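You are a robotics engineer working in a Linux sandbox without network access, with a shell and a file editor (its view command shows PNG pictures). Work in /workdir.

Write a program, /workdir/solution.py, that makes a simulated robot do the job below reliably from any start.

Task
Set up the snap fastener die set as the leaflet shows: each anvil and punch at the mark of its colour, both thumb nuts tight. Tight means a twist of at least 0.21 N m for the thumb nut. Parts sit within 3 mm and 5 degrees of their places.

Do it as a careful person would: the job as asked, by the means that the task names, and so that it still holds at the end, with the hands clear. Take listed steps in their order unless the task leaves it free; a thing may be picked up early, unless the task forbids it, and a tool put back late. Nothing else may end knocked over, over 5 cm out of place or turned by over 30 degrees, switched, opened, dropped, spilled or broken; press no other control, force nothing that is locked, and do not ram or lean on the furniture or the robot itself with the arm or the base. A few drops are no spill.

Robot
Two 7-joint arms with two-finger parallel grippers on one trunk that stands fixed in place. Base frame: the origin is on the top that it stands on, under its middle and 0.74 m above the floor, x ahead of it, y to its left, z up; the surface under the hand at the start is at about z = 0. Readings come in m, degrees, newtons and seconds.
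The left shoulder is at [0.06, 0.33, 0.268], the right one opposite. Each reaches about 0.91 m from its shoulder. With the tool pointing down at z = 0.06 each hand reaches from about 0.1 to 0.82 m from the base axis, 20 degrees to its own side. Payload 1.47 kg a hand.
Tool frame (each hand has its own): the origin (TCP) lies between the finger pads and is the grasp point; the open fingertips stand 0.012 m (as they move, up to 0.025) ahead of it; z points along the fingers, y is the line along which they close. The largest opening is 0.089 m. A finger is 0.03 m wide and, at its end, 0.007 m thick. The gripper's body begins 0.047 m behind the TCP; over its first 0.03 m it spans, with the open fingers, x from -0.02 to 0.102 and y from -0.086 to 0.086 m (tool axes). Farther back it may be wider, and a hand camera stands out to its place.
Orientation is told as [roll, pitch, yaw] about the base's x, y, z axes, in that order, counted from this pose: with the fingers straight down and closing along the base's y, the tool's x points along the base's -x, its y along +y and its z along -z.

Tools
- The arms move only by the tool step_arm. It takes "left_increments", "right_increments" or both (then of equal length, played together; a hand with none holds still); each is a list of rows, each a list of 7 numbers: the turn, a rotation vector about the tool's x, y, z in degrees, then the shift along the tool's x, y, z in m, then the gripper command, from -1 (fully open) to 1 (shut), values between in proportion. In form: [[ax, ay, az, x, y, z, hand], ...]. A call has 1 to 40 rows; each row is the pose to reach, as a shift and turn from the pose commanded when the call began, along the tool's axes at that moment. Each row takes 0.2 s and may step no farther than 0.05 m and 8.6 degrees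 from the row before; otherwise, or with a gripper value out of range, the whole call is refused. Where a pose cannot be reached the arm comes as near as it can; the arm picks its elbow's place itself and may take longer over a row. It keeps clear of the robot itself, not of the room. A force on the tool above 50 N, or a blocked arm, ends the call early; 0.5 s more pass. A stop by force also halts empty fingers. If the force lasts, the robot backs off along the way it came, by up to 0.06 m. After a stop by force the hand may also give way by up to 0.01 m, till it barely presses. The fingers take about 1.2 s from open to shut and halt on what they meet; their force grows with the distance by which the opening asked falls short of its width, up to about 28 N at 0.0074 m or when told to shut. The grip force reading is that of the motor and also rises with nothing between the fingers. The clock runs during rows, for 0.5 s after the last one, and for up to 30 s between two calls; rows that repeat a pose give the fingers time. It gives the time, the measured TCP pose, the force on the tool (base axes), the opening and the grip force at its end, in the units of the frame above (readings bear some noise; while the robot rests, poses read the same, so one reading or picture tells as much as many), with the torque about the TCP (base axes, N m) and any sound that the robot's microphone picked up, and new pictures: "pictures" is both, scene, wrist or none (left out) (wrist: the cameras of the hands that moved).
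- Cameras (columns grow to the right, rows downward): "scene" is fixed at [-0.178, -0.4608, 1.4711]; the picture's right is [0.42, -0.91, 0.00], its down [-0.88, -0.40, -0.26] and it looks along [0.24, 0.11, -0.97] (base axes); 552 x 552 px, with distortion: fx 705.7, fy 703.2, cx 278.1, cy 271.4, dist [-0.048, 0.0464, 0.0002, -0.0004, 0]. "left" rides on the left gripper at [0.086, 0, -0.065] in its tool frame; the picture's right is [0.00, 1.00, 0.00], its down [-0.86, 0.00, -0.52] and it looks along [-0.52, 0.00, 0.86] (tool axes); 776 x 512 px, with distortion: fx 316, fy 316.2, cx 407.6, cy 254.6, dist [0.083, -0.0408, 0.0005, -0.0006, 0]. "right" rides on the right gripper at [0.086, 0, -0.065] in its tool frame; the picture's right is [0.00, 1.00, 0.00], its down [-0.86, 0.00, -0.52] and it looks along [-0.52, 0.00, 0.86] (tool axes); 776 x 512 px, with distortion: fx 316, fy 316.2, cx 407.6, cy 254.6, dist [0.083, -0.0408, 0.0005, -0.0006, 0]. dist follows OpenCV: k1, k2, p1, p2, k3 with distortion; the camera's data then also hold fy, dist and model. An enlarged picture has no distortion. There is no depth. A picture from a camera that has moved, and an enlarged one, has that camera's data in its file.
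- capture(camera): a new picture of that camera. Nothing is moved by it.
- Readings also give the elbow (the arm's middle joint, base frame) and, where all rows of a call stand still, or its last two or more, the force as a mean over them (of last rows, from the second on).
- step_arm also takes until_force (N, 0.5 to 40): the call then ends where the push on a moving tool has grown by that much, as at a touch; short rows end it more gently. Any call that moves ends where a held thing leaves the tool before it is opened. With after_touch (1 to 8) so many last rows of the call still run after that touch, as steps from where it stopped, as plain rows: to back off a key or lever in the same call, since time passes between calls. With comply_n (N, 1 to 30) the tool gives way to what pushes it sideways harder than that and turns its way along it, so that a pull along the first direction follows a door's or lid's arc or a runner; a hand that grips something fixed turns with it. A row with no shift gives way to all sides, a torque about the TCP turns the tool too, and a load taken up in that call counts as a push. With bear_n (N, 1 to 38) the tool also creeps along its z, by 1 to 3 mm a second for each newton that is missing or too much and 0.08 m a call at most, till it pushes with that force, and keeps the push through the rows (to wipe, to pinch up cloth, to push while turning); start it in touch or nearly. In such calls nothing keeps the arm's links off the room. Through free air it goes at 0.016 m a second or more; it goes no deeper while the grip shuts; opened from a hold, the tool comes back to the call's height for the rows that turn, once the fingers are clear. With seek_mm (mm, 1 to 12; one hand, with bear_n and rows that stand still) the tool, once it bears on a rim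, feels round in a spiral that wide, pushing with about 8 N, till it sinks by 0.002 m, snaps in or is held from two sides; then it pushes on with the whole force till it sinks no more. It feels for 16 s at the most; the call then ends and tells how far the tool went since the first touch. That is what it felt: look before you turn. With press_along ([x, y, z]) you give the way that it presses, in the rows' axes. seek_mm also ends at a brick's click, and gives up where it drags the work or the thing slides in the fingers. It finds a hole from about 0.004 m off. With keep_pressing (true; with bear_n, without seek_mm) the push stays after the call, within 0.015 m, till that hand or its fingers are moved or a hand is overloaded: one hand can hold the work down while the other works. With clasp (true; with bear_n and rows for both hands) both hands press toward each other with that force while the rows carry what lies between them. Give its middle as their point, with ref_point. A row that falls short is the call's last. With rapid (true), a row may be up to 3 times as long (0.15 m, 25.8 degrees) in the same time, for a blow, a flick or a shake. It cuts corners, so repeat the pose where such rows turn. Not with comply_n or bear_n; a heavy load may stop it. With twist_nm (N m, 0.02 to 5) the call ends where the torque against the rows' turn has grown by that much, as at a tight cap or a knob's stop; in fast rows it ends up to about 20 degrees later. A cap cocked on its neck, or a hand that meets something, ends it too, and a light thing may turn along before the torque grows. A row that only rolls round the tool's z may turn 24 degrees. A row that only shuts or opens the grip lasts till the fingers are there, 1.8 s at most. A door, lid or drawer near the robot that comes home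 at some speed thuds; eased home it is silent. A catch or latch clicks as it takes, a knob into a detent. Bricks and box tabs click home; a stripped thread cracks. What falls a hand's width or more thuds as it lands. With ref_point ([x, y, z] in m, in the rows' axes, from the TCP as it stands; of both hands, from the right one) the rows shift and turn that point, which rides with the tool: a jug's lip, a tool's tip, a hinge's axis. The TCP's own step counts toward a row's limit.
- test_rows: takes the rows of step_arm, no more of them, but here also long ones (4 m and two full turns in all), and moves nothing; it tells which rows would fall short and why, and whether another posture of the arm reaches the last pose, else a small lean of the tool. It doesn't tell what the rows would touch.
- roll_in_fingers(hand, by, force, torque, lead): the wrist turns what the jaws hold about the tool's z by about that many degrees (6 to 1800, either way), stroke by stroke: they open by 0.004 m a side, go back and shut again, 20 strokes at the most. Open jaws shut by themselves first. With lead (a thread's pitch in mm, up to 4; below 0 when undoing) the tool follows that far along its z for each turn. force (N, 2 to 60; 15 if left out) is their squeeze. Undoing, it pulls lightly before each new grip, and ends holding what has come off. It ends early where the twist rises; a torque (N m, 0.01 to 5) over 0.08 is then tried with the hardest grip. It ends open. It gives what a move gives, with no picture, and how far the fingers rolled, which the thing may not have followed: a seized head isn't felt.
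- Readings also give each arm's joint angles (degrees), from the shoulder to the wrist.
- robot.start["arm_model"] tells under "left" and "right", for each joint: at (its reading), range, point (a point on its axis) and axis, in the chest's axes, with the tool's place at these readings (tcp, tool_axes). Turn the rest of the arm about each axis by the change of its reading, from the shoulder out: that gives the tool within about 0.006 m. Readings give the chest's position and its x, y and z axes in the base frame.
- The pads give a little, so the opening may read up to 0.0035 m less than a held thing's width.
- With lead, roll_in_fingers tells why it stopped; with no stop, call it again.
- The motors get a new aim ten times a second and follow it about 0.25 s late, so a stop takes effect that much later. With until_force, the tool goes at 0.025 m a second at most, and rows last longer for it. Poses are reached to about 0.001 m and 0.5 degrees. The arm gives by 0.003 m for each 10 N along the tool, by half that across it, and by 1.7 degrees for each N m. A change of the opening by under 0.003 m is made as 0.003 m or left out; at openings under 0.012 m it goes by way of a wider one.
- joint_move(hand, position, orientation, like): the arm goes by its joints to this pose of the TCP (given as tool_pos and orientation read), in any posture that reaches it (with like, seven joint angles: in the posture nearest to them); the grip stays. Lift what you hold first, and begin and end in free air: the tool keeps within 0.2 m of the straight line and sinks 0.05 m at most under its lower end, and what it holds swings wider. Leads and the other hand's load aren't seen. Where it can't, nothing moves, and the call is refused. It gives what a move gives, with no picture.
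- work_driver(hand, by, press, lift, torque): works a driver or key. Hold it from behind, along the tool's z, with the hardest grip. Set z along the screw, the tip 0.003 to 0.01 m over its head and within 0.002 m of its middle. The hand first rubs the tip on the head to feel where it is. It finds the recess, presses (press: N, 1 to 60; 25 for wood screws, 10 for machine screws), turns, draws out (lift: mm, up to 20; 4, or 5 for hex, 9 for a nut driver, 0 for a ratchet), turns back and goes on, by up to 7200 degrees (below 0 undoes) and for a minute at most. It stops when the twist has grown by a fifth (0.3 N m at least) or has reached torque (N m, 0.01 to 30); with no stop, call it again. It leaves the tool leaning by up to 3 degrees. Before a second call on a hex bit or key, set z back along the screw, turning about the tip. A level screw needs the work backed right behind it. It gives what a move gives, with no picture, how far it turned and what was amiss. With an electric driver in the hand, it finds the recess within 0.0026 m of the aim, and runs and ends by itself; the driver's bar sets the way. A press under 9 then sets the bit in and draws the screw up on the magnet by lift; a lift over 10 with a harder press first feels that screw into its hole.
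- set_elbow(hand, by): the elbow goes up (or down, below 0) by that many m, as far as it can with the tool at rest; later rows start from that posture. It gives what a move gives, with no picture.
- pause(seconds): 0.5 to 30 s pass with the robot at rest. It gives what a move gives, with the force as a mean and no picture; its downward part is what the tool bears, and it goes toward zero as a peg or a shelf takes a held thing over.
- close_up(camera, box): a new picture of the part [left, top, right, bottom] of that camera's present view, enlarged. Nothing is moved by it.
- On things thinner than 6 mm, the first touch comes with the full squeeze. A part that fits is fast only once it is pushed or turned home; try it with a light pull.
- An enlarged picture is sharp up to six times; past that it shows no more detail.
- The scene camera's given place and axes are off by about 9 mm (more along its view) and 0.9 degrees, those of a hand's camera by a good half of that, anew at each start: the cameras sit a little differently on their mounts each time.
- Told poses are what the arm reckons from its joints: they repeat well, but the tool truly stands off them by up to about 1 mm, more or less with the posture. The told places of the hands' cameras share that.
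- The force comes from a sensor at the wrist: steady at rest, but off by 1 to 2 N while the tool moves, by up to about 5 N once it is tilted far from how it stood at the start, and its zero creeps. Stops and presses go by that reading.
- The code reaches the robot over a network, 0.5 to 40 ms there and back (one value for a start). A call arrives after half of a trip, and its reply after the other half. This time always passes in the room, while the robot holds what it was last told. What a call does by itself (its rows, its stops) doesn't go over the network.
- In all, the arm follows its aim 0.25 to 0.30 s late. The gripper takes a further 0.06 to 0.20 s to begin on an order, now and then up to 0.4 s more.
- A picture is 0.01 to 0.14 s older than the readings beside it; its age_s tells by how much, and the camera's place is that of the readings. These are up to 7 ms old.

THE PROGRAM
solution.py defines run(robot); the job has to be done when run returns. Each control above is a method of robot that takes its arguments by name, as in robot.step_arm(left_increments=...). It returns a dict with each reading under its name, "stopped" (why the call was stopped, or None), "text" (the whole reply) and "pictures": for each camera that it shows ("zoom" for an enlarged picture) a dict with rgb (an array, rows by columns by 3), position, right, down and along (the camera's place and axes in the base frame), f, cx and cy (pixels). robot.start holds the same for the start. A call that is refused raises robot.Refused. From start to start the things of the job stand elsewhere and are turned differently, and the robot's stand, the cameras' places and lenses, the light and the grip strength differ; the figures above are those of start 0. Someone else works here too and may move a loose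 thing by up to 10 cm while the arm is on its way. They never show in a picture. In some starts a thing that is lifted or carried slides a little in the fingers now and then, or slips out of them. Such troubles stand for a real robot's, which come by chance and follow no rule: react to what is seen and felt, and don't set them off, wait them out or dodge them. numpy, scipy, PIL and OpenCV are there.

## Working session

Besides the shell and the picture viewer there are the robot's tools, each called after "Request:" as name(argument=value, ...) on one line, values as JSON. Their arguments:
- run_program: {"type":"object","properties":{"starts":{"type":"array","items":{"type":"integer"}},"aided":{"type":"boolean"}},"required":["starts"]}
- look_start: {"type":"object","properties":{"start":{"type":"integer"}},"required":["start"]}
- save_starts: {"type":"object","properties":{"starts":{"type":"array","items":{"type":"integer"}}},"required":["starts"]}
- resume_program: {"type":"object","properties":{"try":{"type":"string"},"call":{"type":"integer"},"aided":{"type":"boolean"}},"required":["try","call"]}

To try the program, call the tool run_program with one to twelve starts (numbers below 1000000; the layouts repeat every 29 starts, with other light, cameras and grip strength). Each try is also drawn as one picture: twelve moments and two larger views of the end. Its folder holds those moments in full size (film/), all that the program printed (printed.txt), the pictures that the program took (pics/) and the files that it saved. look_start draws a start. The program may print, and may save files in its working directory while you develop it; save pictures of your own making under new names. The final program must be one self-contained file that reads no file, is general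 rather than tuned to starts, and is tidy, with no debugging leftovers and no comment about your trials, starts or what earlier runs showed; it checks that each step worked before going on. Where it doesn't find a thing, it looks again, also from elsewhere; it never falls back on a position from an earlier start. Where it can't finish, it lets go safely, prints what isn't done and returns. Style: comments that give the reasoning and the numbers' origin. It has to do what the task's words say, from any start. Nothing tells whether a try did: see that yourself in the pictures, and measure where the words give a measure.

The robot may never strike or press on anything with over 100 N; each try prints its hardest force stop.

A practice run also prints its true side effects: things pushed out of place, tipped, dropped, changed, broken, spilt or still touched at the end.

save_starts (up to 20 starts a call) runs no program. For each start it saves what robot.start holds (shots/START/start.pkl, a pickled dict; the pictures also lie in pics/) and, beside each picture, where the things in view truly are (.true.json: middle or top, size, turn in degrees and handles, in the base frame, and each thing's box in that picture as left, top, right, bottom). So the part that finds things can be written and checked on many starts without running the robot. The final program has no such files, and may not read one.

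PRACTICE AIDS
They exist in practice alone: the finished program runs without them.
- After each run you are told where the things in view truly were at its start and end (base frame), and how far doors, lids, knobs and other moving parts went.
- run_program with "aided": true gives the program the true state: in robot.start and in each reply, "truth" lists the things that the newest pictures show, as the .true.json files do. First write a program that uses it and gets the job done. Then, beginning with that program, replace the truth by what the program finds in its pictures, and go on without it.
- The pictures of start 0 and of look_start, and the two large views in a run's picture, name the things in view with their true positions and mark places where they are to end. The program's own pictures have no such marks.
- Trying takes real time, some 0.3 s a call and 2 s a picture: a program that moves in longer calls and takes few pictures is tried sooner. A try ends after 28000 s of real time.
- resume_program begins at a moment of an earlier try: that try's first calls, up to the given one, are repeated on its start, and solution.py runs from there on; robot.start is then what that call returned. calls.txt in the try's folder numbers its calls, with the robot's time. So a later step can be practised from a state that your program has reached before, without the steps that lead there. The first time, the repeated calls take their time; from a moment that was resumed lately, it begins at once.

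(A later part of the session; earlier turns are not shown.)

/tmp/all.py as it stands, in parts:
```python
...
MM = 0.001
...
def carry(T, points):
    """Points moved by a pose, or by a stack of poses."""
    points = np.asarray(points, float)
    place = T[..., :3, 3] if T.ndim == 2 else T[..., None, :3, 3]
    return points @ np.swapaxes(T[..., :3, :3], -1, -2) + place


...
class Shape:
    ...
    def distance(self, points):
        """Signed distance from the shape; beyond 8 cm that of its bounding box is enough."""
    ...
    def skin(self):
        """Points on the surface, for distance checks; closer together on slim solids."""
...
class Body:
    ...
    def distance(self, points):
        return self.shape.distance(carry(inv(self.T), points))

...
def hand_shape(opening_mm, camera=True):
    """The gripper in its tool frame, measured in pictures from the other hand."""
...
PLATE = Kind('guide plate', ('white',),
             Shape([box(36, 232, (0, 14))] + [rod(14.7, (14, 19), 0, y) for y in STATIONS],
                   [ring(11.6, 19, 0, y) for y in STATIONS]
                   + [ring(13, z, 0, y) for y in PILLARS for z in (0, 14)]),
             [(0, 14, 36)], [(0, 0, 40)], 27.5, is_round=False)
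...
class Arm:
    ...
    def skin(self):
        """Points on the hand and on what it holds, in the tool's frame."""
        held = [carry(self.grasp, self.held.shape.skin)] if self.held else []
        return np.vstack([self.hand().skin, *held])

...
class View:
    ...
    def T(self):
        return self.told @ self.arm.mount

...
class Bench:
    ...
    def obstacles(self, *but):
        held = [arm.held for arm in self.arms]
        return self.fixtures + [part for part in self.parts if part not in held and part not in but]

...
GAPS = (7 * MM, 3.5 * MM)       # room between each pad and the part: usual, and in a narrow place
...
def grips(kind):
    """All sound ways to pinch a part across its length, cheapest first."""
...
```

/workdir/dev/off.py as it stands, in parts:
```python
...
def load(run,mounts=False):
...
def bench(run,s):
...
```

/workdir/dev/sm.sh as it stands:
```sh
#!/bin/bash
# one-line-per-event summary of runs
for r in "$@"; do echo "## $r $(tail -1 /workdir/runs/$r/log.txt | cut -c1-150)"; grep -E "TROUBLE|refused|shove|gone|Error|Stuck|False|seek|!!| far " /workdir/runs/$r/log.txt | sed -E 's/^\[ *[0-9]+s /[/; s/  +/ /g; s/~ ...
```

Request:
run_program(starts=[23,21], aided=true)

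```text
start 23: the program ran to its end; ended at 815 s after 444 calls; force stops 0; side effects: none; picture: runs/030_start23/film.png
truly, at the start (base frame, m): anvil middle [0.173, 0.226, 0.013], turned -52.0 degrees; punch middle [0.339, 0.197, 0.01], turned -148.0 degrees; urethane spring middle [0.162, -0.013, 0.01], turned -8.0 degrees; anvil middle [0.295, 0.232, 0.011], turned -88.0 degrees; punch middle [0.389, 0.36, 0.01], turned -148.0 degrees; anvil middle [0.266, 0.439, 0.013], turned -56.0 degrees; punch middle [0.335, 0.31, 0.038], turned -90.0 degrees; urethane spring middle [0.101, -0.059, 0.01], turned -27.0 degrees; cloth fence middle [0.436, 0.166, 0.008], turned -92.0 degrees; guide plate middle [0.467, -0.066, 0.01], turned -91.0 degrees; pillar spacer middle [0.354, -0.119, 0.02], turned 61.0 degrees; pillar spacer middle [0.4, -0.007, 0.02], turned -119.0 degrees; finger guard middle [0.425, 0.39, 0.035], turned -90.0 degrees; thumb nut middle [0.154, -0.201, 0.009], turned -135.0 degrees; thumb nut middle [0.284, -0.32, 0.009], turned 126.0 degrees; leaflet middle [0.616, 0.078, 0.133], turned -90.0 degrees
truly, at the end (base frame, m): anvil middle [0.295, 0.085, 0.021], turned -23.0 degrees; punch middle [0.339, 0.197, 0.01], turned -148.0 degrees; urethane spring middle [0.162, -0.013, 0.01], turned -8.0 degrees; anvil middle [0.295, 0.039, 0.021], turned -57.0 degrees; punch middle [0.389, 0.36, 0.01], turned -148.0 degrees; urethane spring middle [0.142, -0.423, 0.01], turned 85.0 degrees; anvil middle [0.295, -0.005, 0.021], turned -95.0 degrees; punch middle [0.335, 0.31, 0.038], turned -90.0 degrees; urethane spring middle [0.101, -0.059, 0.01], turned -27.0 degrees; cloth fence middle [0.331, 0.04, 0.028], turned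 -90.0 degrees; guide plate middle [0.471, -0.076, 0.01], turned -90.0 degrees; pillar spacer middle [0.295, -0.06, 0.04], turned 76.0 degrees; pillar spacer middle [0.295, 0.14, 0.04], turned -103.0 degrees; finger guard middle [0.425, 0.39, 0.035], turned -90.0 degrees; thumb nut middle [0.154, -0.201, 0.009], turned -135.0 degrees; thumb nut middle [0.284, -0.32, 0.009], turned 126.0 degrees
The black pillar spacer: the fingers missed it.
The white guide plate: there is no way to grip it.
The white guide plate: there is no way to grip it.
The white guide plate: there is no way to grip it.
The white guide plate: there is no way to grip it.
The white guide plate: there is no way to grip it.
The white guide plate: there is no way to grip it.
The white guide plate: there is no way to grip it.
The white guide plate: there is no way to grip it.
The white guide plate: there is no way to grip it.
The white guide plate: there is no way to grip it.
The white guide plate: there is no way to grip it.
The white guide plate: there is no way to grip it.
due [('guide plate', 0), ('thumb nut', 0), ('thumb nut', 1), ('urethane spring', 0), ('urethane spring', 1), ('urethane spring', 2), ('punch', 0), ('punch', 1), ('punch', 2), ('finger guard', 0)]

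start 21: the program ran to its end; ended at 1312 s after 603 calls; force stops 0; side effects: none; picture: runs/030_start21/film.png
truly, at the start (base frame, m): anvil middle [0.255, 0.21, 0.019], turned -90.0 degrees; punch middle [0.366, 0.138, 0.01], turned 7.0 degrees; urethane spring middle [0.511, -0.234, 0.01], turned 59.0 degrees; anvil middle [0.167, 0.077, 0.013], turned 81.0 degrees; punch middle [0.272, 0.37, 0.01], turned -47.0 degrees; urethane spring middle [0.335, -0.355, 0.01], turned -53.0 degrees; punch middle [0.369, 0.239, 0.01], turned 160.0 degrees; urethane spring middle [0.413, -0.43, 0.01], turned 22.0 degrees; cloth fence middle [0.469, 0.036, 0.008], turned -103.0 degrees; guide plate middle [0.405, -0.236, 0.01], turned -92.0 degrees; pillar spacer middle [0.189, -0.109, 0.02], turned 146.0 degrees; pillar spacer middle [0.15, -0.183, 0.02], turned -155.0 degrees; finger guard middle [0.425, 0.29, 0.035], turned -90.0 degrees; thumb nut middle [0.152, -0.376, 0.009], turned -121.0 degrees; thumb nut middle [0.406, -0.505, 0.009], turned -7.0 degrees; leaflet middle [0.63, 0.034, 0.133], turned -89.0 degrees
truly, at the end (base frame, m): anvil middle [0.295, -0.015, 0.021], turned -120.0 degrees; punch middle [0.296, -0.015, 0.078], turned -81.0 degrees; urethane spring middle [0.295, -0.105, 0.084], turned 77.0 degrees; anvil middle [0.295, -0.06, 0.021], turned 50.0 degrees; punch middle [0.295, -0.06, 0.078], turned -82.0 degrees; urethane spring middle [0.296, -0.06, 0.084], turned -23.0 degrees; anvil middle [0.295, -0.105, 0.021], turned -155.0 degrees; punch middle [0.295, -0.104, 0.078], turned -112.0 degrees; urethane spring middle [0.295, -0.015, 0.084], turned 68.0 degrees; cloth fence middle [0.331, -0.06, 0.028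], turned -90.0 degrees; guide plate middle [0.295, -0.06, 0.07], turned -90.0 degrees; pillar spacer middle [0.295, -0.16, 0.04], turned 147.0 degrees; pillar spacer middle [0.295, 0.04, 0.04], turned 176.0 degrees; finger guard middle [0.251, -0.06, 0.06], turned 90.0 degrees; thumb nut middle [0.295, -0.16, 0.083], turned -84.0 degrees; thumb nut middle [0.295, 0.04, 0.083], turned 59.0 degrees
The yellow thumb nut: the fingers did not get all the way to it.
The yellow thumb nut: the fingers did not get all the way to it.
The green punch: there is no way to grip it.
due []
```

```bash
cd /workdir && grep -v posture runs/030_start23/log.txt | sed -E 's/\^+//' | cut -c1-190 | sed -n '38,110p'; echo; W=170 N=30 dev/sm.sh 030_start21
```

```text
[ 212s c118 #49] pick green anvil left handover cost 457 slant 160 width 10 gap 0.007 lean 20 [(531, 'left'), (818, 'right')]
[ 213s c120 #50]   hover green anvil score 0.86 TRUE-EST [ 0.2 -0.4 -0.1] tilt 180 vs 180 moved [-0.13 -0.06 -0.11] turned [-0.1  -0.03 -0.  ]
[ 217s c125 #51]   held green anvil score 0.87 0.87 TRUE-EST [ 0.5  0.7 -0.5] tilt 180 vs 180 change [-0.03  0.31  0.03  0.17  0.34  0.28]
[ 226s c132 #52]   held green anvil score 0.9 0.9 TRUE-EST [0.  0.4 0.1] tilt 87 vs 87 change [ 0.01 -0.1   0.21  0.46  0.02 -0.36]
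[ 226s c132 #52] handover green anvil at [0.34 0.12 0.19] leans 74.99999999999999 87.25270861234254 cost 21.87646774007313
[ 227s c134 #53]   hover green anvil score 0.88 TRUE-EST [-0.   0.7  0.3] tilt 87 vs 87 moved [ 0.1  -0.12 -0.14] turned [0.02 0.01 0.  ]
[ 241s c147 #53] insert green anvil right cost 51 drop 3.6 lean 0
[ 241s c148 #54]   held green anvil score 0.84 0.84 TRUE-EST [-0.   0.8  0.4] tilt 0 vs 1 change [-0.03 -0.49 -0.    0.17 -0.24  0.35]
[ 243s c151 #55]   held green anvil score 0.83 0.83 TRUE-EST [0.3 1.2 0.1] tilt 0 vs 0 change [ 0.01 -0.01  0.    0.    0.13 -0.15]
[ 243s c151 #55]   shoe 0.92 [ 0.    0.    0.01 -0.39 -0.41  0.04]
[ 245s c153 #55]   down: height 3.9 drop 3.6 off [ 0.18 -0.3 ] force [-0.2  0.1 -0.8] [-0.03 -0.03 -0.01]
[ 247s c157 #56]   seated green anvil 0.99 [-0.1  -0.33 -0.    0.39  0.32  0.2 ] True
[ 247s c157 #56] == checkpoint 157 anvil 1
[ 254s c162 #56] pick blue anvil right aside cost 575 slant 90 width 22 gap 0.007 lean 1 [(750, 'left'), (706, 'right')]
[ 255s c164 #57]   hover blue anvil score 0.81 TRUE-EST [-0.1  0.   0.2] tilt 90 vs 90 moved [-0.19  0.81 -0.82] turned [0.88 0.95 0.  ]
[ 272s c181 #59]    identify blue [('anvil', 0.71, 90), ('anvil', 0.7, 90), ('anvil', 0.66, 90), ('anvil', 0.5, 90), ('anvil', 0.43, 58), ('anvil', 0.42, 99)]
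[ 272s c181 #59] examine blue [0.15 0.1  0.01] [array([0.15, 0.1 , 0.02])] blue anvil
[ 272s c181 #59] == checkpoint 181 anvil 2
[ 320s c183 #59] pick red anvil left direct cost 252 slant 30 width 22 gap 0.007 lean 30 [(333, 'left'), (390, 'right')]
[ 321s c185 #60]   hover red anvil score 0.99 TRUE-EST [-0.  -0.1 -0.3] tilt 0 vs 0 moved [-0.21  0.13  0.17] turned [-0.01 -0.09  0.  ]
[ 331s c192 #60] insert red anvil left cost 95 drop 0.0 lean 30
[ 331s c193 #61]   held red anvil score 0.87 0.87 TRUE-EST [-0.1  0.3 -0.5] tilt 0 vs 0 change [-0.09  0.38  0.    0.23  0.04  0.08]
[ 334s c196 #62]   held red anvil score 0.8 0.8 TRUE-EST [ 0.4  0.2 -0.5] tilt 1 vs 0 change [-0.04 -0.1   0.    0.1   0.06  0.33]
[ 334s c196 #62]   shoe 0.79 [-0.    0.    0.01  0.31 -0.19  0.32]
[ 336s c198 #62]   down: height -0.2 drop 0.0 off [0.23 0.01] force [0.  0.  1.6] [ 0.06  0.07 -0.01]
[ 339s c202 #63]   seated red anvil 0.97 [ 0.01  0.05  0.    0.   -0.11 -0.09] True
[ 339s c202 #63] == checkpoint 202 anvil 1
[ 360s c210 #63] pick blue anvil right handover cost 423 slant 90 width 10 gap 0.007 lean 0 [(620, 'left'), (585, 'right')]
[ 361s c212 #64]   hover blue anvil score 0.75 TRUE-EST [0.  0.6 0.2] tilt 90 vs 90 moved [-0.53  0.2  -0.62] turned [ 0.09  0.13 -0.  ]
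[ 366s c217 #65]   held blue anvil score 0.77 0.77 TRUE-EST [0.3 0.9 0.2] tilt 90 vs 90 change [ 0.01 -0.03  0.04  0.26 -0.38  0.02]
[ 375s c222 #65]    refused joint_move left it found no way there; nothing moved [  3.6 -48.3  13.3 158.4  51.4  50.3 -48.5] [ 16.8  -52.54  36.64 172.85  88.44  32.47 -79.  ] [0.36 0.15 0.2
[ 377s c225 #66]   held blue anvil score 1.0 1.0 TRUE-EST [ 0.4 -0.  -0.4] tilt 45 vs 45 change [ 0.18 -0.07  0.18  0.4   0.27 -0.38]
[ 377s c225 #66] handover blue anvil at [0.34 0.   0.13] leans 44.999999999999986 45.029086009758345 cost 54.67109796436046
[ 379s c227 #67]   hover blue anvil score 1.0 TRUE-EST [ 0.4  0.  -0.5] tilt 45 vs 45 moved [-0.01 -0.07  0.12] turned [0.03 0.   0.  ]
[ 394s c238 #67] insert blue anvil left cost 17 drop 0.0 lean 0
[ 394s c239 #68]   held blue anvil score 0.78 0.78 TRUE-EST [-0.1  0.1  0.4] tilt 0 vs 0 change [ 0.06 -0.3   0.   -0.01  0.05  0.31]
[ 397s c242 #69]   held blue anvil score 0.81 0.81 TRUE-EST [-0.7  0.2  0.1] tilt 0 vs 0 change [ 0.03 -0.02  0.   -0.22  0.05 -0.39]
[ 397s c242 #69]   shoe 0.88 [-0.    0.    0.06  0.44  0.09  0.3 ]
[ 398s c244 #69]   down: height 0.0 drop 0.0 off [ 0.52 -0.36] force [-1.5  0.6  4.2] [0.07 0.02 0.  ]
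[ 401s c248 #70]   seated blue anvil 1.0 [-0.09 -0.08  0.    0.12 -0.59  0.09] True
[ 401s c248 #70] == checkpoint 248 cloth fence 0
[ 405s c250 #70] pick white cloth fence left direct cost 75 slant 0 width 16 gap 0.007 lean 0 [(123, 'left'), (233, 'right')]
[ 406s c252 #71]   hover white cloth fence score 0.99 TRUE-EST [ 0.2  0.2 -0. ] tilt 0 vs 1 moved [ 0.01  0.34 -0.21] turned [-0.02 -0.63  0.05]
[ 412s c257 #71] insert white cloth fence left cost 45 drop 6.0 lean 0
[ 412s c258 #72]   held white cloth fence score 1.0 1.0 TRUE-EST [-0.6 -0.5 -0.1] tilt 1 vs 0 change [-0.   -0.27 -0.11 -0.13 -0.17  0.65]
[ 414s c261 #73]   held white cloth fence score 0.98 0.98 TRUE-EST [-0.4  0.1  0.3] tilt 0 vs 0 change [ 0.   -0.09  0.05  0.21  0.33  0.55]
[ 414s c261 #73]   shoe 0.94 [-0.   -0.   -0.01 -0.32 -0.44  0.09]
[ 417s c263 #73]   down: height 6.8 drop 6.0 off [0.26 0.03] force [ 0.  -0.2 -0.4] [0.03 0.   0.01]
[ 425s c270 #75]   seated white cloth fence 0.96 [-0.07 -0.32  0.1   0.66  0.14 -0.03] True
[ 425s c270 #75] == checkpoint 270 pillar spacer 0
[ 438s c272 #75] pick black pillar spacer left direct cost 28 slant 0 width 22 gap 0.007 lean 0 [(75, 'left'), (121, 'right')]
[ 439s c274 #76]   hover black pillar spacer score 0.84 TRUE-EST [-1.1 -0.4  0.1] tilt 0 vs 0 moved [0.68 0.42 0.19] turned [ 0.04 -0.24  0.  ]
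[ 442s c277 #76] TROUBLE black pillar spacer the fingers missed it ~~~~~~~~~~
[ 442s c277 #76] == checkpoint 277 trouble
[ 451s c283 #78]    identify black [('pillar spacer', 0.09, 55), ('pillar spacer', 0.08, 55), ('pillar spacer', 0.07, 55), ('pillar spacer', 0.05, 55), ('pillar spacer', 0.01, 32), ('pillar 
[ 451s c283 #78] examine black [ 0.4  -0.01  0.02] [] None
[ 472s c296 #83]    identify black [('pillar spacer', 0.63, 1), ('pillar spacer', 0.63, 0), ('pillar spacer', 0.61, 1), ('pillar spacer', 0.61, 1), ('pillar spacer', 0.58, 1), ('pillar space
[ 472s c296 #83] examine black [0.41 0.09 0.02] [array([0.41, 0.09, 0.03])] black pillar spacer
[ 472s c296 #83] == checkpoint 296 pillar spacer 1
[ 486s c298 #83] pick black pillar spacer right direct cost 28 slant 0 width 22 gap 0.007 lean 0 [(114, 'left'), (41, 'right')]
[ 487s c300 #84]   hover black pillar spacer score 0.94 TRUE-EST [-0.4  0.3  0.4] tilt 0 vs 0 moved [-0.25 -0.28 -0.42] turned [-0.15  0.03  0.  ]
[ 493s c305 #84] insert black pillar spacer right cost 0 drop 0.0 lean 0
[ 494s c306 #85]   held black pillar spacer score 0.94 0.94 TRUE-EST [0.1 0.5 0.7] tilt 0 vs 0 change [ 0.06 -0.29  0.   -0.02 -0.02  0.19]
[ 496s c309 #86]   held black pillar spacer score 0.94 0.94 TRUE-EST [-0.3  1.1  0.6] tilt 1 vs 1 change [-0.07  0.11 -0.   -0.23  0.09  0.16]
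[ 497s c309 #86]   shoe 0.8 [-0.    0.    0.02  0.39 -0.3   0.07]
[ 501s c311 #86]   down: height -0.3 drop 0.0 off [-0.31 -0.43] force [-0.5  0.1 -0.1] [-0.03 -0.11  0.01]
[ 504s c315 #87]   seated black pillar spacer 0.93 [-0.01 -0.08  0.   -0.55  0.48 -0.42] True
[ 504s c315 #87] == checkpoint 315 pillar spacer 0
[ 518s c319 #87] pick black pillar spacer right direct cost 28 slant 0 width 22 gap 0.007 lean 0 [(139, 'left'), (89, 'right')]
[ 519s c321 #88]   hover black pillar spacer score 0.85 TRUE-EST [0.2 0.4 0.1] tilt 0 vs 0 moved [-0.09 -0.09 -0.49] turned [-0.17  0.09  0.  ]
[ 525s c326 #88] insert black pillar spacer right cost 0 drop 0.0 lean 0
[ 525s c327 #89]   held black pillar spacer score 0.94 0.94 TRUE-EST [0.4 0.3 0. ] tilt 0 vs 1 change [ 0.19 -0.48  0.   -0.24 -0.11  0.47]
[ 528s c330 #90]   held black pillar spacer score 0.9 0.9 TRUE-EST [0.9 0.7 0.6] tilt 0 vs 0 change [ 0.07  0.02 -0.   -0.48 -0.03 -0.11]

## 030_start21 [1267s c603 #138] END []
[c130 #51] far 0.69 [-0.34 -0.29 -0. -0.61 -0.18 -0.05]
[c133 #52] far 0.64 [-0.28 1.91 0. -1.77 0.06 0.66]
[c154 #55] far 0.61 [-0.05 -0.2 -0. 0.2 0.05 0.32]
[c285 #80] TROUBLE yellow thumb nut the fingers did not get all the way to it 
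[c321 #87] TROUBLE yellow thumb nut the fingers did not get all the way to it 
[c362 #94] seek: height 0.1 off [-1.98 0.23] force [-1.5 -0.1 0.2] [ 0.08 -0.11 -0.15]
[c441 #108] seek: height -1.4 off [0.12 0.71] force [-1.5 -0.1 0.8] [-0.04 -0.19 -0.01]
[c445 #109] TROUBLE green punch there is no way to grip it 
[c517 #123] seek: height -0.5 off [ 2.24 -1. ] force [ 0.6 12.5 9.7] [ 0.34 0.51 -0.68]
[c566 #130] seek: height 1.2 off [ 2.75 -0.15] force [-0.8 1.3 -1. ] [-0.02 0.09 -0.1 ]
```

```bash
cd /workdir && grep -v posture runs/030_start23/log.txt | sed -E 's/\^+//' | cut -c1-190 | sed -n '111,140p'; cd dev; ls ../runs/030_start23/ck* | sort -V | tail -30 | xargs -n1 basename | tr '\n' ' '
```

```text
[ 528s c330 #90]   shoe 0.9 [-0.    0.   -0.   -0.7  -0.02  0.2 ]
[ 532s c332 #90]   down: height -0.2 drop 0.0 off [0.07 0.02] force [-0.9  0.   2.1] [-0.1  -0.07  0.01]
[ 535s c336 #91]   seated black pillar spacer 0.96 [-0.39  0.44  0.    0.37  0.02 -0.51] True
[ 535s c336 #91] == checkpoint 336 guide plate 0
[ 535s c336 #91] TROUBLE white guide plate there is no way to grip it 
[ 535s c336 #91] == checkpoint 336 trouble
[ 543s c341 #93]    best fit white 0.88 1 [  0.05  -0.4   -0.87 467.03 -66.42  -0.01]
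[ 543s c341 #93] == checkpoint 341 guide plate 0
[ 552s c345 #93] shove ['white guide plate'] right cost 394 [ 0.47 -0.2   0.03] [ 0.47 -0.17  0.03] 0.0
[ 557s c348 #93] TROUBLE white guide plate there is no way to grip it 
[ 557s c348 #93] == checkpoint 348 trouble
[ 567s c356 #95]    best fit white 0.9 1 [ -0.08  -0.52  -0.08 466.24 -42.17  -0.1 ]
[ 567s c356 #95] == checkpoint 356 guide plate 0
[ 567s c356 #95] TROUBLE white guide plate there is no way to grip it 
[ 567s c356 #95] == checkpoint 356 trouble
[ 575s c360 #97]    best fit white 0.84 1 [ -0.07  -0.44  -0.05 466.32 -42.17   0.43]
[ 575s c360 #97] == checkpoint 360 guide plate 0
[ 585s c364 #97] shove ['white guide plate'] right cost 369 [0.47 0.09 0.03] [0.47 0.06 0.03] 0.0
[ 588s c366 #97] TROUBLE white guide plate there is no way to grip it 
[ 588s c366 #97] == checkpoint 366 trouble
[ 594s c370 #99]    best fit white 0.91 1 [ -0.07  -0.39  -0.15 466.3  -42.07  -0.17]
[ 594s c370 #99] == checkpoint 370 guide plate 0
[ 602s c372 #99] shove ['white guide plate'] right cost 412 [ 0.43 -0.17  0.03] [ 0.44 -0.14  0.03] 0.0
[ 606s c375 #99] TROUBLE white guide plate there is no way to grip it 
[ 606s c375 #99] == checkpoint 375 trouble
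[ 615s c380 #101]    best fit white 0.88 1 [  0.07  -0.65   0.7  469.81 -24.31   0.14]
[ 615s c380 #101] == checkpoint 380 guide plate 0
[ 615s c380 #101] TROUBLE white guide plate there is no way to grip it 
[ 615s c380 #101] == checkpoint 380 trouble
[ 623s c384 #103]    best fit white 0.87 1 [  0.    -0.37   0.68 469.74 -24.38   0.02]
ck157.pkl ck181.pkl ck202.pkl ck248.pkl ck270.pkl ck277.pkl ck296.pkl ck315.pkl ck336.pkl ck341.pkl ck348.pkl ck356.pkl ck360.pkl ck366.pkl ck370.pkl ck375.pkl ck380.pkl ck384.pkl ck388.pkl ck392.pkl ck397.pkl ck402.pkl ck408.pkl ck412.pkl ck417.pkl ck421.pkl ck427.pkl ck432.pkl ck437.pkl ck441.pkl 
```

```bash
cd /workdir && grep -v posture runs/030_start21/log.txt | sed -E 's/\^+//' | cut -c1-200 | awk '/c27[0-9]/,/c370/' ; sed -n '280,288p;316,324p' runs/030_start21/replies.txt | cut -c1-330
```

```text
[ 438s c270 #77]   held white guide plate score 0.83 0.83 TRUE-EST [0.4 0.7 0. ] tilt 0 vs 0 change [-0.02  0.06 -0.03 -0.11 -0.19 -0.16]
[ 438s c270 #77]   shoe 0.81 [ 0.   -0.    0.01 -0.58  0.07  0.06]
[ 442s c272 #77]   down: height 0.4 drop 0.0 off [0.05 0.39] force [-1.3 -0.3 -2.7] [ 0.11 -0.2   0.  ]
[ 450s c279 #79]   seated white guide plate 0.9 [-0.11 -0.25 -0.04  0.48  0.39  0.03] True
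[ 450s c279 #79] == checkpoint 279 thumb nut 0
[ 465s c281 #79] pick yellow thumb nut right direct cost 221 slant 40 width 30 gap 0.007 lean 40 [(350, 'right')]
[ 466s c283 #80]   hover yellow thumb nut score 0.91 TRUE-EST [ 0.  -0.   0.8] tilt 0 vs 0 moved [-0.42  0.76 -0.4 ] turned [ 0.   -0.48  0.  ]
[ 467s c285 #80] TROUBLE yellow thumb nut the fingers did not get all the way to it ~~~~~~~~~~
[ 467s c285 #80] == checkpoint 285 trouble
[ 475s c290 #82]    identify yellow [('thumb nut', 0.82, 1), ('thumb nut', 0.82, 1), ('thumb nut', 0.82, 1), ('thumb nut', 0.82, 1), ('thumb nut', 0.82, 1), ('thumb nut', 0.81, 1)]
[ 475s c290 #82] examine yellow [ 0.15 -0.38  0.01] [array([ 0.15, -0.38,  0.01])] yellow thumb nut
[ 475s c290 #82] == checkpoint 290 thumb nut 1
[ 480s c293 #82] pick yellow thumb nut right direct cost 12 slant 0 width 30 gap 0.007 lean 0 [(78, 'right')]
[ 481s c295 #83]   hover yellow thumb nut score 0.88 TRUE-EST [-0.4  0.7  0.1] tilt 0 vs 1 moved [0.07 0.63 0.08] turned [-0.52 -0.8  -0.  ]
[ 490s c302 #83] insert yellow thumb nut right cost 0 drop 0.0 lean 0
[ 491s c303 #84]   held yellow thumb nut score 0.85 0.85 TRUE-EST [-0.5 -0.4 -1.1] tilt 0 vs 1 change [-0.02  1.13  0.   -0.63 -0.09 -0.04]
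[ 494s c306 #85]   held yellow thumb nut score 0.89 0.89 TRUE-EST [-0.9  0.1  0.1] tilt 1 vs 0 change [-0.02  0.14 -0.   -0.44  0.2   0.34]
[ 494s c306 #85]   shoe 0.93 [-0.   -0.    0.01 -0.28  0.1  -0.11]
[ 496s c308 #85]   down: height 1.2 drop 0.0 off [ 0.16 -0.02] force [-1.5 -0.1  0.6] [ 0.08 -0.17  0.01]
[ 498s c312 #86]   seated yellow thumb nut 0.84 [ 0.17 -0.68 -0.    0.53  0.04  0.71] True
[ 498s c312 #86] == checkpoint 312 thumb nut 0
[ 513s c317 #86] pick yellow thumb nut right direct cost 278 slant 40 width 30 gap 0.007 lean 40 [(527, 'right')]
[ 514s c319 #87]   hover yellow thumb nut score 0.91 TRUE-EST [-0.2 -0.5  1. ] tilt 0 vs 1 moved [-0.25  1.44 -0.46] turned [-0.49 -0.14  0.  ]
[ 516s c321 #87] TROUBLE yellow thumb nut the fingers did not get all the way to it ~~~~~~~~~~
[ 516s c321 #87] == checkpoint 321 trouble
[ 523s c326 #89]    identify yellow [('thumb nut', 0.81, 1), ('thumb nut', 0.81, 1), ('thumb nut', 0.81, 1), ('thumb nut', 0.8, 1), ('thumb nut', 0.8, 1), ('thumb nut', 0.8, 1)]
[ 523s c326 #89] examine yellow [ 0.15 -0.38  0.01] [array([ 0.15, -0.38,  0.01])] yellow thumb nut
[ 523s c326 #89] == checkpoint 326 thumb nut 1
[ 529s c330 #89] pick yellow thumb nut left None cost 7 slant 0 width 30 gap 0.007 lean 0 [(147, 'left'), (163, 'right')]
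[ 530s c332 #90]   hover yellow thumb nut score 0.84 TRUE-EST [0.5 0.  0.5] tilt 0 vs 0 moved [-0.    0.36  0.01] turned [0. 0. 0.]
[ 574s c336 #90]   roll None [ 0.5   0.55 -3.64]
[ 630s c337 #90]   roll None [ 0.54  0.64 -6.24]
[ 658s c338 #90]   roll the twist at the wrist rose to the torque asked for [ 0.66  0.92 -7.24]
[ 661s c342 #91]   seated yellow thumb nut 0.75 [-0.24  0.57  0.    0.38 -0.18  0.12] True
[ 661s c342 #91] == checkpoint 342 thumb nut 0
[ 676s c347 #91] pick yellow thumb nut right direct cost 253 slant 40 width 30 gap 0.007 lean 40 [(620, 'right')]
[ 677s c349 #92]   hover yellow thumb nut score 0.91 TRUE-EST [ 0.8 -0.5  1.3] tilt 0 vs 0 moved [-0.62  1.11 -0.38] turned [-0.31 -0.12 -0.  ]
[ 689s c355 #92] insert yellow thumb nut right cost 100 drop 0.0 lean 40
[ 690s c356 #93]   held yellow thumb nut score 0.89 0.89 TRUE-EST [ 1.3 -0.3  0.6] tilt 0 vs 0 change [-0.07 -0.17  0.    0.    0.02 -0.19]
[ 693s c359 #94]   held yellow thumb nut score 0.92 0.92 TRUE-EST [1.5 0.2 0.9] tilt 0 vs 0 change [-0.   -0.08  0.01  0.19  0.41  0.34]
[ 693s c359 #94]   shoe 0.9 [ 0.    0.    0.   -0.4   0.1  -0.04]
[ 695s c361 #94]   down: height 7.2 drop 0.0 off [-0.08  0.53] force [-1.9  0.4  0.1] [ 0.03 -0.09 -0.11]
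[ 701s c362 #94]   seek: height 0.1 off [-1.98  0.23] force [-1.5 -0.1  0.2] [ 0.08 -0.11 -0.15]
[ 704s c366 #95]   seated yellow thumb nut 0.93 [ 0.04 -0.34  0.   -1.08  0.19  0.08] True
[ 704s c366 #95] == checkpoint 366 thumb nut 0
[ 709s c371 #95] pick yellow thumb nut right None cost 36 slant 0 width 30 gap 0.007 lean 0 [(264, 'left'), (263, 'right')]
[ 710s c373 #96]   hover yellow thumb nut score 0.84 TRUE-EST [-0.4  0.2 -0.3] tilt 0 vs 0 moved [-0.25  0.18  0.82] turned [-0.  0.  0.]
[ 765s c377 #96]   roll None [ 0.45  0.58 -2.95]
[ 820s c378 #96]   roll None [ 0.01  0.41 -6.55]
[ 859s c379 #96]   roll the twist at the wrist rose to the torque asked for [ 0.19  0.37 -6.85]
[ 862s c383 #97]   seated yellow thumb nut 0.84 [ 0.35 -0.68  0.   -0.44  0.14 -0.15] True
[ 862s c383 #97] == checkpoint 383 urethane spring 0
[ 868s c385 #97] pick orange urethane spring right direct cost 18 slant 0 width 25 gap 0.007 lean 0 [(288, 'left'), (76, 'right')]
[ 869s c387 #98]   hover orange urethane spring score 0.84 TRUE-EST [0.3 0.8 0.5] tilt 0 vs 1 moved [-0.11  0.38 -0.24] turned [0.23 0.48 0.  ]
[ 875s c392 #98] insert orange urethane spring right cost 0 drop 0.0 lean 0
[ 876s c393 #99]   held orange urethane spring score 0.88 0.88 TRUE-EST [ 1.  -0.7  1.3] tilt 0 vs 1 change [-0.01  1.14  0.   -0.42  0.13 -0.02]
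[ 878s c396 #100]   held orange urethane spring score 0.97 0.97 TRUE-EST [ 0.9 -0.1  1.6] tilt 1 vs 0 change [-0.01  0.16  0.   -0.06 -0.25  0.53]
[ 878s c396 #100]   shoe 0.83 [-0.   -0.   -0.01 -0.44  0.72 -0.31]
[ 880s c398 #100]   down: height -0.5 drop 0.0 off [0.1  0.58] force [-2.3  0.9  0.6] [-0.04 -0.12  0.  ]
[ 883s c402 #101]   seated orange urethane spring 0.77 [-0.52 -1.69 -0.    1.18 -0.07 -0.35] True
[ 883s c402 #101] == checkpoint 402 urethane spring 1
[ 891s c404 #101] pick orange urethane spring right direct cost 18 slant 0 width 25 gap 0.007 lean 0 [(344, 'left'), (137, 'right')]
[ 892s c406 #102]   hover orange urethane spring score 0.91 TRUE-EST [-0.8  0.3  0.4] tilt 0 vs 1 moved [-0.13  0.62 -0.5 ] turned [ 0.45  0.3  -0.  ]
[ 901s c413 #102] insert orange urethane spring right cost 0 drop 0.0 lean 0
[ 901s c414 #103]   held orange urethane spring score 0.91 0.91 TRUE-EST [-0.3 -0.2  0.2] tilt 0 vs 1 change [ 0.02  1.2  -0.   -0.83  0.28  0.24]
[ 904s c417 #104]   held orange urethane spring score 0.97 0.97 TRUE-EST [ 0.3 -0.9  0.7] tilt 1 vs 0 change [ 0.01  0.03  0.   -0.4  -0.19  0.31]
[ 904s c417 #104]   shoe 0.72 [ 0.    0.    0.   -0.34  0.24  0.03]
[ 907s c419 #104]   down: height -0.6 drop 0.0 off [0.14 0.62] force [-1.1  0.4  0. ] [-0.01 -0.15  0.  ]
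[ 909s c423 #105]   seated orange urethane spring 0.87 [-0.13  0.04 -0.    0.59  0.01 -0.51] True
[ 909s c423 #105] == checkpoint 423 urethane spring 2
[ 915s c425 #105] pick orange urethane spring right direct cost 18 slant 0 width 25 gap 0.007 lean 0 [(608, 'left'), (83, 'right')]
[ 916s c427 #106]   hover orange urethane spring score 0.88 TRUE-EST [-0.7  0.3  0.7] tilt 0 vs 1 moved [ 0.23  0.5  -0.41] turned [0.52 0.16 0.  ]
[ 925s c434 #106] insert orange urethane spring right cost 0 drop 0.0 lean 0
[ 926s c435 #107]   held orange urethane spring score 0.88 0.88 TRUE-EST [0.2 0.2 0.8] tilt 0 vs 1 change [-0.06  1.19  0.   -0.91  0.06 -0.13]
[ 928s c438 #108]   held orange urethane spring score 0.94 0.94 TRUE-EST [ 0.1 -0.   0.3] tilt 1 vs 0 change [ 0.04  0.01  0.   -0.42  0.    0.3 ]
[ 928s c438 #108]   shoe 0.89 [-0.    0.    0.01 -0.16  0.13 -0.07]
[ 931s c440 #108]   down: height 3.9 drop 0.0 off [ 0.42 -0.09] force [-1.  -0.2  0.1] [ 0.02 -0.16  0.  ]
[ 953s c441 #108]   seek: height -1.4 off [0.12 0.71] force [-1.5 -0.1  0.8] [-0.04 -0.19 -0.01]
[ 957s c445 #109]   seated orange urethane spring 0.81 [ 0.25  0.65 -0.    0.51  0.36 -0.17] True
[ 957s c445 #109] == checkpoint 445 punch 0
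[ 959s c445 #109] TROUBLE green punch there is no way to grip it 
[ 959s c445 #109] == checkpoint 445 trouble
[ 977s c455 #113]    identify green [('punch', 0.7, 80), ('punch', 0.59, 77), ('punch', 0.54, 87), ('punch', 0.52, 80), ('punch', 0.51, 79), ('punch', 0.47, 96)]
[ 977s c455 #113] examine green [0.38 0.26 0.01] [array([0.38, 0.26, 0.02])] green punch
[ 977s c455 #113] == checkpoint 455 punch 1
[1006s c457 #113] pick blue punch left handover cost 376 slant 90 width 10 gap 0.007 lean 9 [(501, 'left'), (806, 'right')]
[1007s c459 #114]   hover blue punch score 0.79 TRUE-EST [-0.6  0.6  0.6] tilt 81 vs 81 moved [ 0.14  0.36 -0.78] turned [-0.01  0.01  0.  ]
[1012s c464 #115]   held blue punch score 0.82 0.82 TRUE-EST [-0.5  0.8  0.3] tilt 81 vs 80 change [ 0.02  0.76 -0.06 -0.08 -0.58 -0.47]
[1022s c472 #116]   held blue punch score 0.94 0.94 TRUE-EST [-0.3  0.7 -0. ] tilt 45 vs 45 change [ 0.14 -0.37  0.13  0.45  0.07 -0.55]
[1022s c472 #116] handover blue punch at [0.34 0.12 0.13] leans 45.0 44.24378703539373 cost 21.887755102040785
[1024s c474 #117]   hover blue punch score 0.93 TRUE-EST [ 0.1 -0.3 -0.3] tilt 45 vs 45 moved [-0.33  0.32  0.21] turned [0.   0.02 0.  ]
[1037s c484 #117] insert blue punch right cost 4 drop 0.0 lean 0
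[1038s c485 #118]   held blue punch score 0.87 0.87 TRUE-EST [-0.7  0.3 -0.5] tilt 1 vs 0 change [ 0.04 -0.05 -0.    0.33  0.3  -0.1 ]
[1040s c488 #119]   held blue punch score 0.87 0.87 TRUE-EST [-0.8  0.2 -1.2] tilt 1 vs 0 change [-0.01  0.17 -0.    0.04  0.01 -0.14]
[1040s c488 #119]   shoe 0.96 [-0.   -0.   -0.01 -0.27  0.09  0.03]
[1045s c490 #119]   down: height 1.2 drop 0.0 off [0.31 0.16] force [-0.6  0.4  0.7] [-0.05 -0.16 -0.01]
[1048s c494 #120]   seated blue punch 0.9 [-0.2   0.58 -0.    0.03 -0.01  0.93] True
[1048s c494 #120] == checkpoint 494 punch 2
[1061s c500 #120] pick red punch left direct cost 207 slant 60 width 25 gap 0.007 lean 21 [(298, 'left'), (361, 'right')]
[1062s c502 #121]   hover red punch score 0.89 TRUE-EST [0.1 0.6 0.4] tilt 81 vs 80 moved [ 0.05  0.37 -0.02] turned [-0.42 -0.34 -0.03]
[1071s c510 #121] insert red punch left cost 154 drop 0.0 lean 60
[1072s c511 #122]   held red punch score 0.95 0.95 TRUE-EST [ 0.5 -0.1  0.3] tilt 0 vs 0 change [ 0.12 -0.06 -0.02 -0.28 -0.51  0.44]
[1074s c514 #123]   held red punch score 0.92 0.92 TRUE-EST [0.2 0.5 0.3] tilt 0 vs 0 change [ 0.12 -0.04  0.    0.09  0.09  0.13]
[1074s c514 #123]   shoe 0.78 [-0.   -0.   -0.02  0.08  0.21  0.09]
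[1080s c516 #123]   down: height 7.0 drop 0.0 off [ 0.24 -0.2 ] force [ 3.1 -1.5 -0.6] [ 0.09  0.18 -0.43]
[1131s c517 #123]   seek: height -0.5 off [ 2.24 -1.  ] force [ 0.6 12.5  9.7] [ 0.34  0.51 -0.68]
[1137s c521 #124]   seated red punch 0.98 [ 0.03 -0.05 -0.    1.79  0.57  0.56] True
[1137s c521 #124] == checkpoint 521 punch 0
[1143s c526 #124] pick green punch left aside cost 722 slant 90 width 68 gap 0.007 lean 0 [(910, 'left'), (976, 'right')]
[1144s c528 #125]   hover green punch score 0.76 TRUE-EST [-0.6  0.4 -1.3] tilt 81 vs 80 moved [0.62 0.08 0.44] turned [ 0.62 -0.65 -0.06]
[1163s c544 #127]    identify green [('punch', 0.88, 81), ('punch', 0.87, 81), ('punch', 0.47, 94), ('punch', 0.43, 100), ('punch', 0.42, 100), ('punch', 0.33, 104)]
[1163s c544 #127] examine green [0.42 0.06 0.01] [array([0.42, 0.06, 0.02])] green punch
[1163s c544 #127] == checkpoint 544 punch 0
[1178s c549 #127] pick green punch right direct cost 207 slant 60 width 25 gap 0.007 lean 21 [(410, 'left'), (346, 'right')]
[1179s c551 #128]   hover green punch score 0.94 TRUE-EST [-0.1  0.2  0.1] tilt 81 vs 81 moved [ 0.76  0.14 -0.09] turned [-0.31 -0.01 -0.  ]
[1188s c559 #128] insert green punch right cost 154 drop 0.0 lean 60
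[1189s c560 #129]   held green punch score 0.91 0.91 TRUE-EST [-0.9 -0.   0.3] tilt 0 vs 0 change [-0.12 -0.14  0.   -0.26  0.06 -0.41]
[1191s c563 #130]   held green punch score 0.88 0.88 TRUE-EST [-0.6  0.9  0.8] tilt 0 vs 0 change [-0.07 -0.15 -0.01 -0.33 -0.46  0.06]
[1191s c563 #130]   shoe 0.86 [-0.   -0.   -0.02 -0.17 -0.45 -0.05]
[1197s c565 #130]   down: height 9.0 drop 0.0 off [0.05 0.65] force [-0.9  0.5 -2. ] [-0.03  0.07 -0.07]
[1223s c566 #130]   seek: height 1.2 off [ 2.75 -0.15] force [-0.8  1.3 -1. ] [-0.02  0.09 -0.1 ]
[1227s c570 #131]   seated green punch 0.94 [-0.08  0.29  0.   -0.14  1.17  0.24] True
[1227s c570 #131] == checkpoint 570 finger guard 0
[1234s c574 #131] pick yellow finger guard left direct cost 15 slant 0 width 5 gap 0.007 lean 0 [(89, 'left'), (241, 'right')]
[1235s c576 #132]   hover yellow finger guard score 0.98 TRUE-EST [ 0.7 -0.4 -0.9] tilt 0 vs 1 moved [-0.33  1.21  0.16] turned [-0.65 -0.4  -0.06]
[1245s c584 #132] insert yellow finger guard left cost 0 drop 0.0 lean 0
[1245s c585 #133]   held yellow finger guard score 0.87 0.87 TRUE-EST [ 0.2 -0.  -0.1] tilt 1 vs 0 change [-0.21  0.1  -0.13 -0.15 -0.17  0.15]
[1248s c588 #134]   held yellow finger guard score 0.81 0.81 TRUE-EST [-0.1  0.5 -0.2] tilt 1 vs 0 change [ 0.11 -0.06 -0.08  0.03 -0.34  0.04]
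[1248s c588 #134]   shoe 0.92 [-0.    0.   -0.01  0.71  0.31 -0.06]
[1251s c590 #134]   down: height 1.0 drop 0.0 off [ 0.09 -0.35] force [-0.8  1.   0.6] [-0.14 -0.08  0.  ]
[1259s c597 #136]   seated yellow finger guard 0.79 [-0.01  0.09 -0.28 -0.05 -0.6  -0.03] True
[1267s c603 #138] END []
280 right step_arm {'right_increments': (2, [-0.0, -0.0, 0.0, 0.0, 0.0, 0.0, 0.0203])} [[0.3192, -0.06, 0.3098], [-1.2, 0.1, 0.0], [0.01, -0.19, 0.0], 0.0429] None []
281 right joint_move  [[0.1961, -0.3767, 0.0764], [-1.0, -0.2, -0.7], [0.0, -0.04, -0.07], 0.0429] None []
282 right step_arm {'right_increments': (2, [-0.0, -0.0, 0.0, 0.0, 0.0, -0.0, 0.0203])} [[0.1971, -0.3763, 0.0773], [-1.0, 0.0, -0.7], [0.0, -0.02, -0.04], 0.0429] None []
283 right close_up  [None, None, None, None] None []
284 right step_arm {'right_increments': (1, [-0.0, -0.0, 0.0, -0.0001, -0.0008, 0.0156, 0.0203])} [[0.1867, -0.3758, 0.0646], [-1.4, -0.2, -0.9], [0.01, -0.09, -0.07], 0.0429] None []
285 right step_arm {'right_increments': (2, [-0.0, -0.0, 0.0, 0.0, 0.0, 0.045, 0.0203]), 'until_force': 6} [[0.1696, -0.3762, 0.0446], [-0.8, -0.1, -0.6], [0.0, -0.02, -0.06], 0.0429] None ["right hand out of reach, approached as far as the arm can: row 2 (row 2: the arm would meet the robot's body; short by 0.018 m and 0.0 degr
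286 right step_arm {'right_increments': (1, [-0.0, 0.0, 0.0, -0.0, 0.0, -0.03, 0.0203]), 'until_force': 20} [[0.1891, -0.3754, 0.0679], [-1.2, 0.1, -0.8], [-0.02, -0.06, -0.04], 0.0429] None []
287 right joint_move  [[0.2827, -0.2663, 0.1949], [-1.0, -0.2, -0.2], [0.0, -0.11, 0.05], 0.0429] None []
288 right close_up  [None, None, None, None] None []
316 right joint_move  [[0.1642, -0.4212, 0.1278], [-1.1, 0.4, 0.2], [-0.03, -0.15, -0.19], 0.0441] None []
317 right joint_move  [[0.1643, -0.4212, 0.0778], [-1.1, 0.2, 0.1], [0.0, -0.15, -0.2], 0.0441] None []
318 right step_arm {'right_increments': (2, [0.0, -0.0, 0.0, 0.0, 0.0, 0.0, 0.0203])} [[0.1643, -0.4213, 0.078], [-1.1, 0.1, 0.0], [0.01, -0.15, -0.2], 0.0441] None []
319 right close_up  [None, None, None, None] None []
320 right step_arm {'right_increments': (1, [0.0, -0.0, 0.0, -0.0008, -0.0001, 0.0163, 0.0203])} [[0.1624, -0.4108, 0.0661], [-1.0, -0.3, 0.2], [0.05, -0.14, -0.2], 0.0441] None []
321 right step_arm {'right_increments': (2, [0.0, -0.0, 0.0, -0.0, -0.0, 0.045, 0.0203]), 'until_force': 6} [[0.1579, -0.3977, 0.0505], [-1.1, -0.5, 0.0], [0.1, -0.15, -0.21], 0.0441] None ["right hand out of reach, approached as far as the arm can: row 2 (row 2: the arm would meet the robot's body; short by 0.024 m and 0.0 degr
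322 right step_arm {'right_increments': (1, [-0.0, -0.0, -0.0, -0.0, 0.0, -0.03, 0.0203]), 'until_force': 20} [[0.1627, -0.4161, 0.0735], [-1.2, -0.3, 0.2], [0.05, -0.16, -0.21], 0.0441] None []
323 right joint_move  [[0.1232, -0.5436, 0.1935], [-0.9, -0.1, 0.7], [-0.01, -0.13, -0.14], 0.0441] None []
324 right close_up  [None, None, None, None] None []
```

```bash
cd /workdir/dev && cat > t41.py <<'E'
from off import *
b=bench('030_start23',336)
p=[p for p in b.parts if p.kind is PLATE][0]
print(p.T); print([ (f.T[:3,3],f.T[:3,2]) for f in b.fixtures])
known=b.obstacles(p); seat=b.shoe.T@PLATE.seats[0]
L=b.fixtures[2]; print(L.T)
for g in grips(PLATE)[:3]:
    for tw in PLATE.twins:
        t=p.T@tw@g.tool
        for gap in GAPS:
            sk=carry(t,hand_shape(round((g.width+2*gap)/MM)).skin)
            d=[(round(float(f.distance(sk).min()*1e3),1)) for f in known]
            i=L.distance(sk).argmin()
            print(round(g.cost),g.slant,gap,d[:4],min(d[4:]),hand_shape(round((g.width+2*gap)/MM)).skin[i]*1e3,sk[i])
E
python3 t41.py; grep -n "def find_leaflet" -A42 ../src/g_find.py; python3 - <<'E'
import json,glob
for f in sorted(glob.glob('/workdir/shots/*/pics/*scene*.true.json')):
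    t=json.load(open(f)); t=t['things'] if isinstance(t,dict) else t
    for x in t:
        if x['name']=='leaflet': print(f.split('/')[3],{k:x[k] for k in x if k not in('box','name')})
E
```

```text
[[ 1.    0.02 -0.    0.47]
 [-0.02  1.   -0.   -0.07]
 [ 0.    0.    1.    0.  ]
 [ 0.    0.    0.    1.  ]]
[(array([0., 0., 0.]), array([0., 0., 1.])), (array([0.29, 0.04, 0.02]), array([0., 0., 1.])), (array([0.5 , 0.07, 0.  ]), array([ 0.47, -0.01,  0.88])), (array([0.5, 0. , 0. ]), array([0., 0., 1.])), (array([ 0.33,  0.31, -0.  ]), array([ 0., -0.,  1.])), (array([ 0.25,  0.31, -0.  ]), array([ 0., -0.,  1.])), (array([0.43, 0.39, 0.  ]), array([-0.,  0.,  1.]))]
[[ 0.88  0.02  0.47  0.5 ]
 [-0.02  1.   -0.01  0.07]
 [-0.47  0.    0.88  0.  ]
 [ 0.    0.    0.    1.  ]]
14 0 0.007 [321.2, 55.9, -23.6, 144.7] 64.6 [ -7.    76.   -35.38] [ 0.54 -0.07  0.06]
14 0 0.0035 [324.7, 58.0, -20.9, 148.2] 67.3 [ -7.    72.5  -34.44] [ 0.54 -0.07  0.06]
14 0 0.007 [321.2, 55.9, -23.6, 144.7] 64.6 [  7.   -76.   -35.38] [ 0.54 -0.07  0.06]
14 0 0.0035 [324.7, 58.0, -20.9, 148.2] 67.3 [  7.   -72.5  -34.44] [ 0.54 -0.07  0.06]
15 0 0.007 [321.2, 57.0, -22.9, 144.7] 65.2 [ -7.    76.   -35.38] [ 0.54 -0.07  0.06]
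15 0 0.0035 [324.7, 58.9, -20.2, 148.2] 67.8 [ -7.    72.5  -34.44] [ 0.54 -0.07  0.06]
15 0 0.007 [321.2, 57.0, -22.9, 144.7] 65.2 [  7.   -76.   -35.38] [ 0.54 -0.07  0.06]
15 0 0.0035 [324.7, 58.9, -20.2, 148.2] 67.8 [  7.   -72.5  -34.44] [ 0.54 -0.07  0.06]
15 180 0.007 [324.1, 60.4, -8.8, 151.1] 88.1 [ 8.5  38.   12.62] [ 0.51 -0.08  0.  ]
15 180 0.0035 [327.4, 62.2, -8.0, 154.2] 89.6 [ 8.5  34.5  13.56] [ 0.5  -0.08  0.01]
15 180 0.007 [324.1, 60.4, -8.8, 151.1] 88.1 [ -8.5  -38.    12.62] [ 0.51 -0.08  0.  ]
15 180 0.0035 [327.4, 62.2, -8.0, 154.2] 89.6 [ -8.5  -34.5   13.56] [ 0.5  -0.08  0.01]
17:def find_leaflet(views):
18-    """The leaflet is the place where a sheet of its size is full of print and its border bare."""
19-    sheet = carry(LEAFLET_LEAN, [(0, y, z) for y in np.linspace(-0.19, 0.19, 11)
20-                                 for z in np.linspace(0.025, 0.2, 6)])
21-    border = [(-0.015, y, 0) for y in np.linspace(-0.2, 0.2, 9)]
22-    border += [(0.5 * z, y, z) for y in (-0.23, 0.23) for z in (0.02, 0.05, 0.08, 0.11)]
23-    places = np.array([(x, y, 0) for x in np.arange(0.35, 0.7, 0.015) for y in np.arange(-0.5, 0.5, 0.02)])
24-    points = places[:, None] + np.r_[sheet, border]
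25-    printed, shown = np.zeros((2,) + points.shape[:2])
26-    for view in views:
27-        spread = cv2.morphologyEx(view.tone.mean(2), cv2.MORPH_GRADIENT, np.ones((3, 3)))
28-        pixels = view.project(points)
29-        seen = view.shows(points.reshape(-1, 3)).reshape(points.shape[:2])
30-        printed += seen * sample(cv2.blur(np.float32(spread > 0.08), (13, 13)), pixels)
31-        shown += seen
32-    share = printed / (shown + 0.5)
33-    score = share[:, :len(sheet)].mean(1) - share[:, len(sheet):].mean(1)
34-    paper = Shape([box(0, 420, (0, 305))])
35-    feet = [shift(*places[np.argmax(score)] + (x, y, 0)) for x in (-0.015, 0, 0.015) for y in (-0.01, 0.01)]
36-    T, _ = max((fit_edges(Body(paper, foot @ LEAFLET_LEAN), views, [], (0, 0, 2, 8, 8, 0), foot, COARSE)
37-                for foot in feet), key=lambda fit: fit[1])
38-    return Body(LEAFLET, T) if score.max() > 0.15 else None
39-
40-
41-def colour_share(body, colour, views, known):
42-    """The share of the body's visible surface that has the colour it should. On an anvil or a
43-    punch only the head is coloured, and the steel shank counts as much as the head."""
44-    local = body.shape.skin[::1 + len(body.shape.skin) // 300]
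45-    steel = (local[:, 2] < body.shape.mid[0, 2] - body.shape.half[0, 2] - MM) & (colour in DIE_COLOURS)
46-    points = carry(body.T, local)
47-    shown = np.array([view.shows(points, [body, *known]) for view in views])
48-    right = np.array([view.has(colour, points) != steel for view in views])
49-    return right[shown & ~steel].sum() / ((shown & ~steel).sum() + 1) * (
50-        right[shown & steel].sum() + 2) / ((shown & steel).sum() + 2)
51-
52-
53-def restless(body, known):
54-    """How much it counts against a pose that it reaches into the table or rests on nothing."""
55-    points = carry(body.T, body.shape.skin)
56-    off = max(-points[:, 2].min(), clearance(known, points).min())
57-    return np.clip(0.06 * (off / MM - 1.5), 0, 0.3)
58-
59-
1 {'centre': [0.557, -0.059, 0.133], 'size': [0.42, 0.193, 0.265], 'yaw': -88.0, 'tilt': 0, 'foot_top_z': [0.0, 0.265]}
13 {'centre': [0.577, 0.134, 0.133], 'size': [0.42, 0.193, 0.265], 'yaw': -88.0, 'tilt': 0, 'foot_top_z': [0.0, 0.265]}
17 {'centre': [0.604, 0.04, 0.133], 'size': [0.42, 0.193, 0.265], 'yaw': -90.0, 'tilt': 0, 'foot_top_z': [0.0, 0.265]}
4 {'centre': [0.602, 0.042, 0.133], 'size': [0.42, 0.193, 0.265], 'yaw': -92.0, 'tilt': 0, 'foot_top_z': [0.0, 0.265]}
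```

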